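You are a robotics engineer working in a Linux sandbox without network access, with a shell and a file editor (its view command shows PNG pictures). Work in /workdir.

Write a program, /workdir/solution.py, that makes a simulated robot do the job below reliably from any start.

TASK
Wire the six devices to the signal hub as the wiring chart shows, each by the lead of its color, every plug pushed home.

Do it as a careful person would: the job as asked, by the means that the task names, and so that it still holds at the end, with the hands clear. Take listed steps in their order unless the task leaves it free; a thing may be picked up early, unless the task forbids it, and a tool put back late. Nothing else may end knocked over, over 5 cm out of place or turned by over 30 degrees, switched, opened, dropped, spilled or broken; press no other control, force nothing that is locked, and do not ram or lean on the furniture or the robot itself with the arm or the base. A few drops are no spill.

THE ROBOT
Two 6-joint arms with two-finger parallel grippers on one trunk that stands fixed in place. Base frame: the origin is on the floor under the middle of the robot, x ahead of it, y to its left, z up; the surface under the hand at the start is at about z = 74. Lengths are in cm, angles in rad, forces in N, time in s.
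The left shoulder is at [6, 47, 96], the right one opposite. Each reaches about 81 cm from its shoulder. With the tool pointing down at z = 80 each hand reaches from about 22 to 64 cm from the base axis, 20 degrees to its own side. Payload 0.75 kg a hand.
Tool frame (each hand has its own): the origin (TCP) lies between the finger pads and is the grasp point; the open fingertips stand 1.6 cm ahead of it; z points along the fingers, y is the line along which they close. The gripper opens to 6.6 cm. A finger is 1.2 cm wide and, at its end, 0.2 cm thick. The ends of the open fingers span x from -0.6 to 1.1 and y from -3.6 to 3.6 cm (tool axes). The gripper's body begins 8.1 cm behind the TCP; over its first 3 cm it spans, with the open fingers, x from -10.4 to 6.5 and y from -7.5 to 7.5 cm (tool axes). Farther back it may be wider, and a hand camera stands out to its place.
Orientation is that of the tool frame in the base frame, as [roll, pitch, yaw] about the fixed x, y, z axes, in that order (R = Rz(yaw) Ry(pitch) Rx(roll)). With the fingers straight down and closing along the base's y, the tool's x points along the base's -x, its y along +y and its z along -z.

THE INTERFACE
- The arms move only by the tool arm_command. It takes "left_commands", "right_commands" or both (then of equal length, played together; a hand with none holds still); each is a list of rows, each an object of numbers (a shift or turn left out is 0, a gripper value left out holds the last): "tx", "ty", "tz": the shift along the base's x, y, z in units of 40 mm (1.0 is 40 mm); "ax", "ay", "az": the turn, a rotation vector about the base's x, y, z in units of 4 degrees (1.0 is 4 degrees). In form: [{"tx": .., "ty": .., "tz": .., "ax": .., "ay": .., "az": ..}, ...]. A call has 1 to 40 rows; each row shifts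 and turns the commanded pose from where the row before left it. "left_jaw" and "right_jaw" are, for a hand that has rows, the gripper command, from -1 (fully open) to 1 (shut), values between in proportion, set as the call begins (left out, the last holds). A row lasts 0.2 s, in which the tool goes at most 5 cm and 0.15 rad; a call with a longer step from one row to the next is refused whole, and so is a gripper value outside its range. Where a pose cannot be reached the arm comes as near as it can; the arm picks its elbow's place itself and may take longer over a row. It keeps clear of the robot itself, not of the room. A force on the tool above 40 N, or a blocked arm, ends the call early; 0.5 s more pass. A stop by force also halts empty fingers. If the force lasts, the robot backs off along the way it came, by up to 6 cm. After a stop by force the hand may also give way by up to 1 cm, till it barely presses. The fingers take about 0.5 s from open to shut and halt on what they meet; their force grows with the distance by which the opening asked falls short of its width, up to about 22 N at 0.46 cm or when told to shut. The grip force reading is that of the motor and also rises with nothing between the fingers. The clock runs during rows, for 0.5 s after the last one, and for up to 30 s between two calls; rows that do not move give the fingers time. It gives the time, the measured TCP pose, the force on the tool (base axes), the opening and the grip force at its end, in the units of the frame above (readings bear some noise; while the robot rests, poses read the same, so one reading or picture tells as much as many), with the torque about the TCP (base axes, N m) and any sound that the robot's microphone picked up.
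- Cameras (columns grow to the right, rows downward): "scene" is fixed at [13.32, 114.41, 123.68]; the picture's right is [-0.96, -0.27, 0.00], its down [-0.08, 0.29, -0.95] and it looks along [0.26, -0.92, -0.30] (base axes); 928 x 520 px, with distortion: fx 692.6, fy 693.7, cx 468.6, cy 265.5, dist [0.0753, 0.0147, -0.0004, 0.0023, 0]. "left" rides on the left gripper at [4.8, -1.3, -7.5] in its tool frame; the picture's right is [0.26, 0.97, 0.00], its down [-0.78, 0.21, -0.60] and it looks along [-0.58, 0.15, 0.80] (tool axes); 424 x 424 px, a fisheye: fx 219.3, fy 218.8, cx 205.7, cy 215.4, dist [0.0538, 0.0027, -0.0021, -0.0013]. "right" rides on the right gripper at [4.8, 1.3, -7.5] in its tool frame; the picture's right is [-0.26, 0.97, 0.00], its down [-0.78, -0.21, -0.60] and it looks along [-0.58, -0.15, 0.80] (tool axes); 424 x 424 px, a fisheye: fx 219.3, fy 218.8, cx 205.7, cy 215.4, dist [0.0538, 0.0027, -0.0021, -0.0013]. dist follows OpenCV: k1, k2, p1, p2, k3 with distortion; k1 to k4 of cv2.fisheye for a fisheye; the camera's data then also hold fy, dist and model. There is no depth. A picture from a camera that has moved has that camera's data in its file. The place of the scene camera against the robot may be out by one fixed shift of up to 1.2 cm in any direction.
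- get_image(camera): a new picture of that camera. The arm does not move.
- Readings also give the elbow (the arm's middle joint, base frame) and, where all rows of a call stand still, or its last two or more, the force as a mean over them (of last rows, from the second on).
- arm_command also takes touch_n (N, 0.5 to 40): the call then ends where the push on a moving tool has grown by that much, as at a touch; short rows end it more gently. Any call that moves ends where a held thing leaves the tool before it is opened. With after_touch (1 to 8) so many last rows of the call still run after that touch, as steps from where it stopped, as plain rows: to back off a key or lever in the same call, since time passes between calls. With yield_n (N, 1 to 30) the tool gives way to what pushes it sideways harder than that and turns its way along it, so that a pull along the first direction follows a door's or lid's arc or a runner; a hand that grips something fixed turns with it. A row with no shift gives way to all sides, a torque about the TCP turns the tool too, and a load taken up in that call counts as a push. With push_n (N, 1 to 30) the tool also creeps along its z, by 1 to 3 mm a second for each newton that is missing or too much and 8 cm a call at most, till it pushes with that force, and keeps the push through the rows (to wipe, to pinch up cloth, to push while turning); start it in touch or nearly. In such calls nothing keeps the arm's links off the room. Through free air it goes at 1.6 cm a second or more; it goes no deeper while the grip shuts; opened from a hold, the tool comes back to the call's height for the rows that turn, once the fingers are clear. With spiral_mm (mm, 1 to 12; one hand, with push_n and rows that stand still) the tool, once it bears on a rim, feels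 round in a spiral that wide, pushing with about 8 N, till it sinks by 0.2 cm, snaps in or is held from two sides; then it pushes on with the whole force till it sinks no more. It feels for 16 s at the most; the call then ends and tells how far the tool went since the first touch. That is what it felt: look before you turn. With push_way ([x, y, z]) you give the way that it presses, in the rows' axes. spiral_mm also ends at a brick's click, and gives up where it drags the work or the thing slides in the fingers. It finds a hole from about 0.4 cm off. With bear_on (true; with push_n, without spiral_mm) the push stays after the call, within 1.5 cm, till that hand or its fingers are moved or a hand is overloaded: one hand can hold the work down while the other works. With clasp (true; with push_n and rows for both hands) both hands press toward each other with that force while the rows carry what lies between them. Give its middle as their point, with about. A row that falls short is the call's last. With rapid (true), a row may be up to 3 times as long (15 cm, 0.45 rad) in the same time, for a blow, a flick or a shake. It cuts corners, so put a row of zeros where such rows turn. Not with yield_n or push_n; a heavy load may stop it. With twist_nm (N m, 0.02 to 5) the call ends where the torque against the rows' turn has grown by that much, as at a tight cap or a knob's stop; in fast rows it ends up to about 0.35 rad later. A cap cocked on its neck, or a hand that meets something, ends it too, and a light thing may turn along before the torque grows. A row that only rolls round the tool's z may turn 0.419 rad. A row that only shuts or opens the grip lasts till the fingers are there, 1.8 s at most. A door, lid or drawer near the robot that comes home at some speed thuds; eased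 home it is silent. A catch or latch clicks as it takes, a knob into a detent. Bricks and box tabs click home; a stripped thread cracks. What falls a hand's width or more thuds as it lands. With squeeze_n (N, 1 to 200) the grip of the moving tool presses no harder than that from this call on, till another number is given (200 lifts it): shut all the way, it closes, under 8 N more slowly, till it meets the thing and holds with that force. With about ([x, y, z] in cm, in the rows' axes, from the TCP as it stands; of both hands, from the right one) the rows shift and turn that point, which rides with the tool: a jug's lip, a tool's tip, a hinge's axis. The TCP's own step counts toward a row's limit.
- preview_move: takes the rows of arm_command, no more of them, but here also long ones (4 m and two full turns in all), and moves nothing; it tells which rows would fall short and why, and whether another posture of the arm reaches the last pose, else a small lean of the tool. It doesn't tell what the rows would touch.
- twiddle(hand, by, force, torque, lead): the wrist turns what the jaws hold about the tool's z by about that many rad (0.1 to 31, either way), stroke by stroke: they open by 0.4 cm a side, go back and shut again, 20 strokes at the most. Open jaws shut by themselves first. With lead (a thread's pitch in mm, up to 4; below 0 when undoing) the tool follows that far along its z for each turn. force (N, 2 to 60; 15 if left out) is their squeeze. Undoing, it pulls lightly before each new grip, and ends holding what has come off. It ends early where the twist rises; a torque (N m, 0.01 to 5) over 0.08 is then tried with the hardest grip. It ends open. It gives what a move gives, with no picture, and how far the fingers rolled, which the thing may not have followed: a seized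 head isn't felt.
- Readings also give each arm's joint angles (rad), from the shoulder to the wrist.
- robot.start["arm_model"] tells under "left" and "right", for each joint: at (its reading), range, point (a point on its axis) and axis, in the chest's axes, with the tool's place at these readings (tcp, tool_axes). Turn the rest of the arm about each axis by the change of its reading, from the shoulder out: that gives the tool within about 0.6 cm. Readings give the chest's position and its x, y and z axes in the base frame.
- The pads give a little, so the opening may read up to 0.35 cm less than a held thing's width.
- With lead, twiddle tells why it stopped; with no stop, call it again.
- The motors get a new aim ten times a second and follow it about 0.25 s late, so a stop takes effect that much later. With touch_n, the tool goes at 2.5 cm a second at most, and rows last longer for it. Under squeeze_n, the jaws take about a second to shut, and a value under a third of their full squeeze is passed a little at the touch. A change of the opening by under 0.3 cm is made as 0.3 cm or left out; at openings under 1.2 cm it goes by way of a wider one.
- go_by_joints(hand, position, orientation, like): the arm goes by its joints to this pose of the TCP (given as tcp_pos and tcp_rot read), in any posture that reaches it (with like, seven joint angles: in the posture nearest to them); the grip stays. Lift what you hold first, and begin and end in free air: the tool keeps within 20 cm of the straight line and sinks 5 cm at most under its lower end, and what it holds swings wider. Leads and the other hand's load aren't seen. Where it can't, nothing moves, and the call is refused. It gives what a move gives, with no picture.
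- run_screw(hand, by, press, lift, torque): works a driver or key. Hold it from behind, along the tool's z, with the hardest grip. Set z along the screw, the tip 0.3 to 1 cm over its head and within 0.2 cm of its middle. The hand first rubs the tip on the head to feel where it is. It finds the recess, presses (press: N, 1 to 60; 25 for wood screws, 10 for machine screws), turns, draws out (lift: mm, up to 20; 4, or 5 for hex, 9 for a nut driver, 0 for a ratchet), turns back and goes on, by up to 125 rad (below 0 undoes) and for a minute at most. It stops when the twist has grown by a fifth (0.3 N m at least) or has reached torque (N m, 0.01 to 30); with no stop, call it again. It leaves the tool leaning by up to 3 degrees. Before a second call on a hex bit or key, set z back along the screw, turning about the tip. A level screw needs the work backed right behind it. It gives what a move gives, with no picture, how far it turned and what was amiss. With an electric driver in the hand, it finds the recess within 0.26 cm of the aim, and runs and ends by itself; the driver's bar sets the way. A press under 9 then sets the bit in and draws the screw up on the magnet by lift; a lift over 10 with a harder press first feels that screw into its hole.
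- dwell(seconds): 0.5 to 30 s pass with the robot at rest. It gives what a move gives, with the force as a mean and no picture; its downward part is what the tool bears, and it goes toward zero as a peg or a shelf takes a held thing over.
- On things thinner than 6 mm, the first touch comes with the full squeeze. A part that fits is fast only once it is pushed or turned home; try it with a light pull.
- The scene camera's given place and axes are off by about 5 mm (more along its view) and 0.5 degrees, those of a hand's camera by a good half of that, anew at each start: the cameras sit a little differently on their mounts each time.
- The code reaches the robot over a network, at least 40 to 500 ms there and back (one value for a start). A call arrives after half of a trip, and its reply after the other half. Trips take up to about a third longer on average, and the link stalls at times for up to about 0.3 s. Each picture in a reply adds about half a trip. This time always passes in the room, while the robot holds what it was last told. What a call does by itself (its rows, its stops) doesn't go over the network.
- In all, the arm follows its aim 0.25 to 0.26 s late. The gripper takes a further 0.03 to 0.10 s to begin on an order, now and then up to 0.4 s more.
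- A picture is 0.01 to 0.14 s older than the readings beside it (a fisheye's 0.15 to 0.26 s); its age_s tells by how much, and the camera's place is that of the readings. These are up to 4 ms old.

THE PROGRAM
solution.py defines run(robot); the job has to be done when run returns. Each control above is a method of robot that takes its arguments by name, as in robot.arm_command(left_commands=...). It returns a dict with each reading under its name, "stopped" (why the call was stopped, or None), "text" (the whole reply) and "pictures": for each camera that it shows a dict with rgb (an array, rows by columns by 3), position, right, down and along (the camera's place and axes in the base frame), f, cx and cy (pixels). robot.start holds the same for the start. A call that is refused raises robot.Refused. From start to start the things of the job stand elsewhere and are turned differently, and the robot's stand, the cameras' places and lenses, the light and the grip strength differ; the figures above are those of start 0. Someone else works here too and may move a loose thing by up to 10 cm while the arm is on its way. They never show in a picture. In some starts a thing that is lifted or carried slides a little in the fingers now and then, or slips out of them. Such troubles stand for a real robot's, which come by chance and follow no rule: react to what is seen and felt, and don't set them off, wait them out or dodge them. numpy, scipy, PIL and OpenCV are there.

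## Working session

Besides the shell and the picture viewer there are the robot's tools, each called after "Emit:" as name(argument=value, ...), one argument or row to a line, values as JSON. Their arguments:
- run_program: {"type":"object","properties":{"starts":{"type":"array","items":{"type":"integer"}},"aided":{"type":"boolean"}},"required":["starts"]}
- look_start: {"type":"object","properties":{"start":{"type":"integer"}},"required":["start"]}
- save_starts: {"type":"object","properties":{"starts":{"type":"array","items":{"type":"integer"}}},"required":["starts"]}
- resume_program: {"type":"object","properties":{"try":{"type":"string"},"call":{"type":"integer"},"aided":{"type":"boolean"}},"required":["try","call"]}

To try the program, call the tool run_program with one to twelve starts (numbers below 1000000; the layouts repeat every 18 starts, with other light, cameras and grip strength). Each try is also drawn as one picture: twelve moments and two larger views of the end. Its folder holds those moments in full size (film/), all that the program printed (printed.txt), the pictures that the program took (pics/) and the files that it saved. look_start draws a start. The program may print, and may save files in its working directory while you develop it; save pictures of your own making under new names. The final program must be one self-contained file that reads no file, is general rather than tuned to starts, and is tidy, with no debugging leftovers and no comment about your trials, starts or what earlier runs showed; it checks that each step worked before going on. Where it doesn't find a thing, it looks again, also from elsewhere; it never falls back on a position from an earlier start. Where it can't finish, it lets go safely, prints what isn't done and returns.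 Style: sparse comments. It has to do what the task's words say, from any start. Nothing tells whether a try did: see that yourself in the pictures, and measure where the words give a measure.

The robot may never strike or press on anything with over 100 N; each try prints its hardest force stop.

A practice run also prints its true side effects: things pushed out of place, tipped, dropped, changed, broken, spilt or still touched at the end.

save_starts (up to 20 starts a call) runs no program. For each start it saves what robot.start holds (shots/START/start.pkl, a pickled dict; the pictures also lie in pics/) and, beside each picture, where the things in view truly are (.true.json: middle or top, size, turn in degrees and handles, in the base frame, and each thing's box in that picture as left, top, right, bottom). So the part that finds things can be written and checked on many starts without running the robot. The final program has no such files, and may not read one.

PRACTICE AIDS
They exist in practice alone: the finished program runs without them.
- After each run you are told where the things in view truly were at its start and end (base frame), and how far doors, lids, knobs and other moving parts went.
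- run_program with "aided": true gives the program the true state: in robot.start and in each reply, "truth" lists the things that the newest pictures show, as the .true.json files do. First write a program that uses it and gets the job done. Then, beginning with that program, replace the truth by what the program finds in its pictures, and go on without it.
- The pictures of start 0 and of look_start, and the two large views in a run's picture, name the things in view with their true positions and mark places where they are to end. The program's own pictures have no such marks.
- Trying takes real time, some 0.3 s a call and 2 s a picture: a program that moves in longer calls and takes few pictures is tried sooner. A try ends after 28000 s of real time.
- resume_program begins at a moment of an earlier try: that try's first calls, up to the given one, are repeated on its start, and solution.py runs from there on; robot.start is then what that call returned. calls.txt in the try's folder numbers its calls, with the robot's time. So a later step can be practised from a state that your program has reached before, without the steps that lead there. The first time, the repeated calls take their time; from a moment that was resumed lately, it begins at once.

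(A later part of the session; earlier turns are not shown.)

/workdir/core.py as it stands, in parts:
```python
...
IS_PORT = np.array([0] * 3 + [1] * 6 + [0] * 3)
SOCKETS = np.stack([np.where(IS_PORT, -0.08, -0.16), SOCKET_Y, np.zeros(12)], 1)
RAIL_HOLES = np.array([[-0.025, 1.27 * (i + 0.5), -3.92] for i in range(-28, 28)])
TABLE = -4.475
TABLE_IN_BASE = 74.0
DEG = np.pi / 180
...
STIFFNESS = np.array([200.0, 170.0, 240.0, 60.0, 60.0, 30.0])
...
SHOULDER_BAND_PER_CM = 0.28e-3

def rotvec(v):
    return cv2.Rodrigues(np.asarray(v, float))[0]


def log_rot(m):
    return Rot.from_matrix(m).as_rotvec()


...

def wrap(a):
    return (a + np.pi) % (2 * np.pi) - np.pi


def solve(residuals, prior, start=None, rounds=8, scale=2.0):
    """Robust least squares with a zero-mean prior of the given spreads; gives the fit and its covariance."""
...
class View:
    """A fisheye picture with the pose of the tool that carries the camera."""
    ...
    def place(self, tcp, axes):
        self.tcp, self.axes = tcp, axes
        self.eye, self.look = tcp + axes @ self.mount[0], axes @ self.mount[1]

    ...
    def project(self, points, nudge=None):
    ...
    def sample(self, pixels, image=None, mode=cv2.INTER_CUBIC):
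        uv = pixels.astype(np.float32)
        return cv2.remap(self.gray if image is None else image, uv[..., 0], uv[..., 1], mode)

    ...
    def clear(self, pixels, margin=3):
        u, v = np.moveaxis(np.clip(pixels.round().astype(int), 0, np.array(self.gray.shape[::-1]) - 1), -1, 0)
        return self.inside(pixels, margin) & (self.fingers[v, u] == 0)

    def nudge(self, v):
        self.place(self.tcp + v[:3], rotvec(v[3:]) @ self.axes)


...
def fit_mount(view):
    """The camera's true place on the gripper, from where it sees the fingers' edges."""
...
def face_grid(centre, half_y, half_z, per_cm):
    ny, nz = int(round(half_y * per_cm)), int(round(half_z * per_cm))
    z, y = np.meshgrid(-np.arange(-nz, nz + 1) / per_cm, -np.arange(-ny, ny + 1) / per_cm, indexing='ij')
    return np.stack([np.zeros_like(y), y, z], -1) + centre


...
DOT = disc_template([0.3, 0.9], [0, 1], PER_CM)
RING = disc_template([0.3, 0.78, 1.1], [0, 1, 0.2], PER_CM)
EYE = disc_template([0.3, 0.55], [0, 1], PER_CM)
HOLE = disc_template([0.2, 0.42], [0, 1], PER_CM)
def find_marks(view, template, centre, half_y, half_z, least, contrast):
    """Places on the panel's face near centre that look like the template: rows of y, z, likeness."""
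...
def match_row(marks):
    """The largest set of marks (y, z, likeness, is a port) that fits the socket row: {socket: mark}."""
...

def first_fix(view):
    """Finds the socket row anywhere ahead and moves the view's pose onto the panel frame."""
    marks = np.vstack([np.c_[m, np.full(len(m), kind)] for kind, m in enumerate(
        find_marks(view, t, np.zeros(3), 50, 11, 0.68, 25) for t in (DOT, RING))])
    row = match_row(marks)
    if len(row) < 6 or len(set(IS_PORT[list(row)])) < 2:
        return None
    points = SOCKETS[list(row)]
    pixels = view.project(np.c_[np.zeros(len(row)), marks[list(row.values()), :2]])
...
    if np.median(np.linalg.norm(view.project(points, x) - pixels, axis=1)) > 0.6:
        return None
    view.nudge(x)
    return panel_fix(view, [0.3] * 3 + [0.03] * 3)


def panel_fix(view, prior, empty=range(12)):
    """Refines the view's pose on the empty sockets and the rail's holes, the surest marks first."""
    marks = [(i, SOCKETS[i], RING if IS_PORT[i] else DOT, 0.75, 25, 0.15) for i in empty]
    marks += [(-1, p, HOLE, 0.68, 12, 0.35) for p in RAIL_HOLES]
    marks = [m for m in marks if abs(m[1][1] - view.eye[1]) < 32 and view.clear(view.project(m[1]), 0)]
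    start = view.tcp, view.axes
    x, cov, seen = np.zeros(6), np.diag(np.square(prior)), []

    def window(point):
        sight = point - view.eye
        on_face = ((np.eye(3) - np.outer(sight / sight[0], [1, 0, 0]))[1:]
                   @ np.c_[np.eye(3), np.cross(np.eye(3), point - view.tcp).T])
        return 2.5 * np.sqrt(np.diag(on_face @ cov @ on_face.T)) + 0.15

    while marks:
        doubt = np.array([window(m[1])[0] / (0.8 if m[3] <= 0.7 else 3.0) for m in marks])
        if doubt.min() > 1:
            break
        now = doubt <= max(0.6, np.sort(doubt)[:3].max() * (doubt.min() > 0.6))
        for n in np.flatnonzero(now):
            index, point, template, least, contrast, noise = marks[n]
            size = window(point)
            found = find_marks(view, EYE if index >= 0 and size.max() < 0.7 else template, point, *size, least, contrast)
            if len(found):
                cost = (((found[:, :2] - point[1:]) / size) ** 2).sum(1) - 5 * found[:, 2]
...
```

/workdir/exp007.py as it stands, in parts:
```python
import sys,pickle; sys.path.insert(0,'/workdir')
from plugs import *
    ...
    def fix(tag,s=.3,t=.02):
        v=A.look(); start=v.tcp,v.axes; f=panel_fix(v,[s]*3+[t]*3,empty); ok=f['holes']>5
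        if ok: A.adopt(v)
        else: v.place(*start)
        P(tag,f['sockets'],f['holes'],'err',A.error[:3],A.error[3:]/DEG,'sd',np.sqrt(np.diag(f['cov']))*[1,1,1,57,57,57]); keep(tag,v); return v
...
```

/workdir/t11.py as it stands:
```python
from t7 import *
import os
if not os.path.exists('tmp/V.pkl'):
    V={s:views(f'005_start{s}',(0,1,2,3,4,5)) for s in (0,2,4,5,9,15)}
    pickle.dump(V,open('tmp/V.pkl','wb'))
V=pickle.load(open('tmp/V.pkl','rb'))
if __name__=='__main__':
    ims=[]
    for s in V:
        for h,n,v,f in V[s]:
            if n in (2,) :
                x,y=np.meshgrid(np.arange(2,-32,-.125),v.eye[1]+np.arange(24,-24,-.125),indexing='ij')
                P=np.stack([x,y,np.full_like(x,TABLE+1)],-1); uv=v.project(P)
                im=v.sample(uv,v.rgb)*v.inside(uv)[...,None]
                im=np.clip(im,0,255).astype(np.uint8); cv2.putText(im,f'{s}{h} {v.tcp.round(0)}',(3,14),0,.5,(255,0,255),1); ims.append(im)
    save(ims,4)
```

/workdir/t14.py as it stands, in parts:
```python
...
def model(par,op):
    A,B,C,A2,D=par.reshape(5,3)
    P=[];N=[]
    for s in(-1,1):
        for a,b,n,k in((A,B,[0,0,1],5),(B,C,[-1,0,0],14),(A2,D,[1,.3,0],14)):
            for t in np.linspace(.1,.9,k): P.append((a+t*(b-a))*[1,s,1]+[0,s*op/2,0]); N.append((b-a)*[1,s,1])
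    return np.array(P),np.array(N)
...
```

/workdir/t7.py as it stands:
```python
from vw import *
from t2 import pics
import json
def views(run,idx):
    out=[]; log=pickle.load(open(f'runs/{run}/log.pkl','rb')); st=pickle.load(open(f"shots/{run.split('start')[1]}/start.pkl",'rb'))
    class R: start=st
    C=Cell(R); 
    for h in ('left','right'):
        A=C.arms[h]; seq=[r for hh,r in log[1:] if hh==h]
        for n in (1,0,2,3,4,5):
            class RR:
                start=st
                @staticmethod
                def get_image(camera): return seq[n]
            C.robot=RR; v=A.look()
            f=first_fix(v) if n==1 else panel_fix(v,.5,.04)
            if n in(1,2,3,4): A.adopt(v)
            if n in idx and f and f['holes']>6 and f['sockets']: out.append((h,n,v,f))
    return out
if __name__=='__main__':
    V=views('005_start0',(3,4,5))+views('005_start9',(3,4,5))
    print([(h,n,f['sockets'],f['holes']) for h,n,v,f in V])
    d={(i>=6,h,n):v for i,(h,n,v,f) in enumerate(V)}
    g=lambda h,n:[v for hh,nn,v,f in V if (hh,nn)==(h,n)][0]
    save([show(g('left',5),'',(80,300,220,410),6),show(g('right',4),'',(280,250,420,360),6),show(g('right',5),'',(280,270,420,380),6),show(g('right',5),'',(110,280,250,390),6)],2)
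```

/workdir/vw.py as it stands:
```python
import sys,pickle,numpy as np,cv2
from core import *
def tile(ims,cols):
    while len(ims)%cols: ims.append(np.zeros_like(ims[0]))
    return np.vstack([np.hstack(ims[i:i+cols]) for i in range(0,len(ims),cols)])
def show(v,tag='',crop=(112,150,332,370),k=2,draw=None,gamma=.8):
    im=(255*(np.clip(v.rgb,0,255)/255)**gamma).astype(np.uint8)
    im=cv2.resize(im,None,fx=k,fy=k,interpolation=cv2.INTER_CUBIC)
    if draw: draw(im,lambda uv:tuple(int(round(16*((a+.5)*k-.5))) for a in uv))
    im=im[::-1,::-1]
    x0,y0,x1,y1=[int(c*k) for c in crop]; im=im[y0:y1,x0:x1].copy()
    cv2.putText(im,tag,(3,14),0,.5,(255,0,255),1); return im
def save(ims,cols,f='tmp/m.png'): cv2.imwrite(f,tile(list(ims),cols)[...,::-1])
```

```bash
cd /workdir && cp core.py core_old.py && python - <<'E'
s=open('core.py').read()
a=s.index("def first_fix"); 
s=s[:a]+'''def first_fix(view):
    """Finds the socket row anywhere ahead; gives the nudge that brings the view's pose onto the panel frame."""
    marks = np.vstack([np.c_[m, np.full(len(m), kind)] for kind, m in enumerate(
        find_marks(view, t, np.zeros(3), 50, 11, 0.68, 25) for t in (DOT, RING))])
    row = match_row(marks)
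    if len(row) < 7 or len(set(IS_PORT[list(row)])) < 2:
        return None
    points = SOCKETS[list(row)]
    pixels = view.project(np.c_[np.zeros(len(row)), marks[list(row.values()), :2]])
    x, _ = solve(lambda v: (view.project(points, v) - pixels).ravel() / 0.3, [8, 8, 0.6, 0.15, 0.15, 0.15], rounds=25)
    return x if np.median(np.linalg.norm(view.project(points, x) - pixels, axis=1)) < 0.6 else None


def panel_fix(view, prior, empty):
    """The nudge that fits the view to the empty sockets and the rail's holes, the surest marks first."""
    marks = [(i, SOCKETS[i], RING if IS_PORT[i] else DOT, 0.75, 25, 0.2) for i in empty]
    marks += [(-1, p, HOLE, 0.68, 12, 0.4) for p in RAIL_HOLES]
    marks = [m for m in marks if np.linalg.norm(m[1] - view.eye) < (33 if m[0] < 0 else 45)
             and abs(m[1][1] - view.eye[1]) < -2.2 * view.eye[0] and view.clear(view.project(m[1]), 0)]
    start, root = (view.tcp, view.axes), np.linalg.cholesky(prior)
    x, cov, seen = np.zeros(6), prior, []

    def window(point):
        sight = point - view.eye
        on_face = ((np.eye(3) - np.outer(sight / sight[0], [1, 0, 0]))[1:]
                   @ np.c_[np.eye(3), np.cross(np.eye(3), point - view.tcp).T])
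        return 2.5 * np.sqrt(np.diag(on_face @ cov @ on_face.T)) + 0.15

    while marks:
        doubt = np.array([window(m[1])[0] / (0.8 if m[3] <= 0.7 else 3.0) for m in marks])
        if doubt.min() > 1:
            break
        now = doubt <= max(0.6, np.sort(doubt)[:3].max() * (doubt.min() > 0.6))
        for n in np.flatnonzero(now):
            index, point, template, least, contrast, noise = marks[n]
            size = window(point)
            wide = index >= 0 and size.max() >= 0.7
            found = find_marks(view, template if wide or index < 0 else EYE, point, *size, least, contrast)
            if len(found):
                cost = (((found[:, :2] - point[1:]) / size) ** 2).sum(1) - 5 * found[:, 2]
                seen.append((index, point, view.project(np.r_[point[0], found[cost.argmin(), :2]]), noise))
            elif wide and least > 0.7:
                marks[n], now[n] = (index, point, template, 0.7, contrast, noise), False
        marks = list(itertools.compress(marks, ~now))
        if seen:
            points, pixels, noise = (np.array([s[k] for s in seen]) for k in (1, 2, 3))
            view.place(*start)
            x, cov = solve(lambda v: ((view.project(points, root @ v) - pixels) / noise[:, None]).ravel(), np.ones(6), x)
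            cov = root @ cov @ root.T
            view.nudge(root @ x)
    good = [s[0] for s in seen if np.linalg.norm(view.project(s[1]) - s[2]) < 3 * s[3]]
    view.place(*start)
    sockets = [i for i in good if i >= 0]
    return dict(sockets=sockets, holes=len(good) - len(sockets), cov=cov, nudge=root @ x, surprise=np.linalg.norm(x),
                sound=len(good) + 3 * len(sockets) >= 7 and len(good) > 0.6 * len(seen))


class Chain:
    """Kinematics of one arm in the base frame."""

    def __init__(self, model, chest):
        self.used = [i for i, (low, high) in enumerate(model['range']) if high > low]
        self.at, self.range = np.array(model['at'])[self.used], np.array(model['range'])[self.used]
        self.points = np.array(model['point'])[self.used] + chest
        self.axes = np.array(model['axis'])[self.used]
        self.axes /= np.linalg.norm(self.axes, axis=1, keepdims=True)
        self.tcp = np.array(model['tcp']) + chest
        self.tool = Rot.from_matrix(np.array(model['tool_axes']).T).as_matrix()

    def forward(self, q):
        turn, shift, axes, points = np.eye(3), np.zeros(3), [], []
        for axis, point, angle in zip(self.axes, self.points, q - self.at):
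            axes.append(turn @ axis)
            points.append(turn @ point + shift)
            step = rotvec(axis * angle)
            turn, shift = turn @ step, shift + turn @ (point - step @ point)
        tcp, axes = turn @ self.tcp + shift, np.array(axes)
        return tcp, turn @ self.tool, np.vstack([np.cross(axes, tcp - np.array(points)).T, axes.T])

    def inverse(self, tcp, tool, q):
        weight = np.array([1, 1, 1, 20, 20, 20])
        for _ in range(40):
            p, r, jac = self.forward(q)
            miss = np.r_[tcp - p, log_rot(tool @ r.T)] * weight
            if np.linalg.norm(miss) < 3e-3:
                break
            jac = jac * weight[:, None]
            step = np.linalg.solve(jac.T @ jac + 0.05 * np.eye(6), jac.T @ miss)
            q = q + step * min(1, 0.5 / np.abs(step).max())
            q[2] = max(q[2], 0.45)
        return q, np.linalg.norm(miss)


def eased(length, speed):
    """Shares of a way that slow down at its end, so that the soft joints do not swing past."""
    pieces = [0.25]
    while sum(pieces) < length:
        pieces.append(min(2 * pieces[-1], speed))
    return np.cumsum(pieces[::-1]) / sum(pieces)


class Arm:
    """One arm, posed in the panel frame.

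    A Kalman filter holds what the readings lack: the joints' offsets, the panel's shift and turn, and a local rest.
    """
    LOCAL = np.array([0.1] * 3 + [0.3 * DEG] * 3)

    def __init__(self, robot, side):
        start = robot.start
        self.robot, self.side, self.sign = robot, side, 1 if side == 'left' else -1
        self.chain = Chain(start['arm_model'][side], np.array(start['chest position']))
        self.state = np.zeros(18)
        self.cov = np.diag(np.r_[np.array([1, 0.5, 0.7, 3.5, 2.5, 2.5]) * DEG, 8, 8, 0.35, 0.003, 0.003, 0.05,
                                 self.LOCAL] ** 2)
        self.lead = np.zeros(6)
        self.read(start)
        picture = start['pictures'][side]
        self.given_mount = (self.read_axes.T @ (picture['position'] - self.read_tcp),
                            self.read_axes.T @ camera_axes(picture))
        self.mount, self.mount_share = fit_mount(View(picture, self.given_mount, np.zeros(3), np.eye(3), self.opening))

    def read(self, reply):
        self.q = np.array(reply[self.side + '_joint angles'])[self.chain.used]
        self.opening = reply[self.side + '_opening']
        self.force = np.array(reply[self.side + '_force'])
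        self.heard = reply.get('heard') or ''
        self.note(np.array(reply[self.side + '_tcp_pos']), Rot.from_euler('xyz', reply[self.side + '_tcp_rot']).as_matrix())

    def note(self, read_tcp, read_axes):
        self.read_tcp, self.read_axes = read_tcp, read_axes
        p, r, _ = self.chain.forward(self.q)
        self.mismatch = read_tcp - p - PANEL_GUESS, read_axes @ r.T

    def pose(self):
        p, r, _ = self.chain.forward(self.q + self.state[:6])
        turn = rotvec(self.state[9:12])
        return (turn @ (p + self.mismatch[0] + self.state[6:9]) + self.state[12:15],
                rotvec(self.state[15:]) @ turn @ self.mismatch[1] @ r)

    def joints_for(self, tcp, axes, near=None, margin=0.1):
        """Joint angles for a pose, on the wrist branch nearest to near; None where it is out of reach."""
        near = self.q if near is None else near
        turn = rotvec(self.state[9:12])
        p = turn.T @ (tcp - self.state[12:15]) - self.state[6:9] - self.mismatch[0]
        r = self.mismatch[1].T @ turn.T @ rotvec(-self.state[15:]) @ axes
        q, miss = self.chain.inverse(p, r, near + self.state[:6])
        branches = [np.r_[q[:3], wrap(q[3:])], np.r_[q[:3], wrap(q[3:] * [1, -1, 1] + [np.pi, 0, np.pi])]]
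        branches = [b - self.state[:6] for b in branches]
        room = [np.minimum(b - self.chain.range[:, 0], self.chain.range[:, 1] - b) for b in branches]
        costs = [np.abs(b - near).sum() + 10 * (r[3::2].min() < margin) + 100 * (r.min() < 0.03)
                 for b, r in zip(branches, room)]
        return branches[np.argmin(costs)] if miss < 0.3 and min(costs) < 100 else None

    def look(self):
        picture = self.robot.get_image(camera=self.side)['pictures'][self.side]
        axes = camera_axes(picture) @ self.given_mount[1].T
        self.note(picture['position'] - axes @ self.given_mount[0], axes)
        return View(picture, self.mount, *self.pose(), self.opening)

    def sensitivity(self):
        panel = np.eye(6)
        panel[:3, 3:] = np.cross(np.eye(3), self.pose()[0]).T
        return np.c_[self.chain.forward(self.q + self.state[:6])[2], panel, np.eye(6)]

    def learn(self, view, nudge, cov=None):
        """Takes in a fix of the view's pose, and moves the view there."""
        h = self.sensitivity()
        prior = h @ self.cov @ h.T
        view.nudge(nudge)
        for _ in range(3):
            tcp, axes = self.pose()
            gain = self.cov @ self.sensitivity().T @ np.linalg.inv(prior)
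            self.state += gain @ np.r_[view.tcp - tcp, log_rot(view.axes @ axes.T)]
        self.cov += gain @ (cov - prior) @ gain.T
        self.cov = (self.cov + self.cov.T) / 2

    def see(self, empty):
        view, h = self.look(), self.sensitivity()
        view.fix = panel_fix(view, h @ self.cov @ h.T, empty)
        if view.fix['sound']:
            self.learn(view, view.fix['nudge'], view.fix['cov'])
        return view

    def command(self, rows, opening=None, **options):
        if opening is not None:
            options[self.side + '_jaw'] = float(np.clip(1 - opening / 3.3, -1, 1))
        before = self.q
        reply = self.robot.arm_command(**{self.side + '_commands': rows}, **options)
        self.read(reply)
        keep = np.exp(-np.linalg.norm((self.q - before) * [3, 3, 3, 1, 1, 1]) - 0.02)
        fade = np.r_[np.ones(12), np.full(6, keep)]
        self.state *= fade
        self.cov = self.cov * np.outer(fade, fade) + np.diag(np.r_[np.zeros(12), (1 - keep ** 2) * self.LOCAL ** 2])
        if reply['stopped']:
            self.lead = np.zeros(6)
        return reply

    def way(self, q0, q1, shares):
        """Joint angles along a straight line of the TCP, with the wrist's joints turning evenly."""
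        p0, p1 = self.chain.forward(q0)[0], self.chain.forward(q1)[0]
        for share in shares:
            q = q0 + share * (q1 - q0)
            for _ in range(3):
                p, _, jac = self.chain.forward(q)
                jac = jac[:3, :3]
                q[:3] += np.linalg.solve(jac.T @ jac + 4 * np.eye(3), jac.T @ (p0 + share * (p1 - p0) - p))
            yield q

    def move(self, tcp, axes, speed=3.0, force=None, **options):
        """Goes to a pose, leading each joint by its friction and by what the wanted force bends it."""
        far = np.linalg.norm(tcp - self.pose()[0]) > 3 or np.linalg.norm(log_rot(axes @ self.pose()[1].T)) > 0.2
        q0, q1 = self.q, self.joints_for(tcp, axes, margin=0.5 if np.linalg.norm(tcp - self.pose()[0]) > 8 else 0.1)
        if q1 is None:
            raise OutOfReach()
        (p0, r0, _), (p1, r1, jac) = self.chain.forward(q0), self.chain.forward(q1)
        length = max(np.linalg.norm(p1 - p0), speed / 0.1 * np.linalg.norm(log_rot(r1 @ r0.T)),
                     speed / 0.16 * np.abs(q1 - q0).max(), 0.3 * (force is not None))
        shares = eased(length, speed)
        path = [q0] + list(self.way(q0, q1, shares))
        rates = q1 - (path[-min(4, len(path))] if far else q0)
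        band = DEAD_BAND.copy()
        band[1] *= np.linalg.norm((p1 - WRIST_TO_TCP * r1[:, 2] - self.chain.points[1])[:2])
        lead = np.where(np.abs(rates) > 5e-4, np.sign(rates) * band, np.clip(self.lead, -band, band))
        if force is not None:
            lead = lead + jac[:3].T @ force / 100 / STIFFNESS
        aims = [self.chain.forward(q + self.lead + s * (lead - self.lead))[:2] for q, s in zip(path, np.r_[0, shares])]
        rows = []
        for (pa, ra), (pb, rb) in zip(aims, aims[1:]):
            step = np.r_[(pb - pa) / 4, log_rot(rb @ ra.T) / DEG / 4]
            count = int(max(np.linalg.norm(step[:3]) / 1.2, np.linalg.norm(step[3:]) / 2.1)) + 1
            rows += [dict(zip(('tx', 'ty', 'tz', 'ax', 'ay', 'az'), map(float, step / count)))] * count
        for first in range(0, len(rows), 40):
            reply = self.command(rows[first:first + 40], **options)
            if reply['stopped']:
                return reply
        if force is None:
            trust = np.where(np.abs(self.q - q0) > 2e-3, 0.0 if far else 0.4, 1.0)
            self.lead = np.clip(lead + trust * (q1 - self.q), -band - 2e-3, band + 2e-3)
        else:
            self.lead = lead + q1 - self.q
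        self.wanted = q1
        return reply


class OutOfReach(Exception):
    pass
'''
s=s.replace("DEAD_BAND = np.array([4.8, 0.0, 8.7, 2.2, 2.0, 5.3]) * 1e-3\nSHOULDER_BAND_PER_CM = 0.28e-3","DEAD_BAND = np.array([4.8, 0.28, 8.7, 2.2, 2.0, 5.3]) * 1e-3\nWRIST_TO_TCP = 20.0")
s=s.replace("TABLE_IN_BASE = 74.0","PANEL_GUESS = np.array([52.0, 0.0, 74.0 - TABLE])")
s=s.replace("def wrap(a):","def camera_axes(picture):\n    return Rot.from_matrix(np.array([picture['right'], picture['down'], picture['along']]).T).as_matrix()\n\n\ndef wrap(a):")
open('core.py','w').write(s)
E
cat > t26.py <<'E'
from vw import *
import core_old
np.set_printoptions(precision=3,suppress=True,linewidth=200)
# noise of joint readings against TCP readings
import re
txt=open('runs/008_start0/calls.txt').read(); print(txt[:600])
E
python t26.py
python - <<'E'
import sys; sys.path.insert(0,'/workdir')
import pickle,numpy as np
from core import *
import core_old
from t11 import V
np.set_printoptions(precision=2,suppress=True,linewidth=200)
# device heights: rectify on the plane x=2.8
from vw import *
ims=[]
for h in('left','right'):
    v=[v for hh,n,v,f in V[0] if hh==h and n==1][0]
    c=np.array([2.8,22 if h=='left' else -22,6]); g=face_grid(c,16,11,20); im=np.clip(v.sample(v.project(g),v.rgb),0,255).astype(np.uint8)
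    for z in range(-4,17,2): y=int((17-z)*20); cv2.line(im,(0,y),(640,y),(255,0,255),1); cv2.putText(im,str(z),(2,y-2),0,.45,(0,255,255),1)
    ims.append(im)
save(ims,2)
E
```

```text
1 3.8 s arm_command
2 5.1 s arm_command
3 7.0 s arm_command
4 9.5 s arm_command
5 10.8 s arm_command
6 12.7 s arm_command
7 15.2 s arm_command
8 16.5 s arm_command
9 18.4 s arm_command
10 20.9 s arm_command
11 22.2 s arm_command
12 23.7 s arm_command
13 25.6 s arm_command
14 28.1 s arm_command
15 29.5 s arm_command
16 31.6 s arm_command
17 34.1 s arm_command
18 35.4 s arm_command
19 37.4 s arm_command
20 39.9 s arm_command
21 41.2 s arm_command
22 43.1 s arm_command
23 44.6 s arm_command
24 47.1 s arm_command
25 48.4 s arm_command
26 50.4 s arm_command
27 52.9 s arm_command
28 54.2 s arm_comma
```

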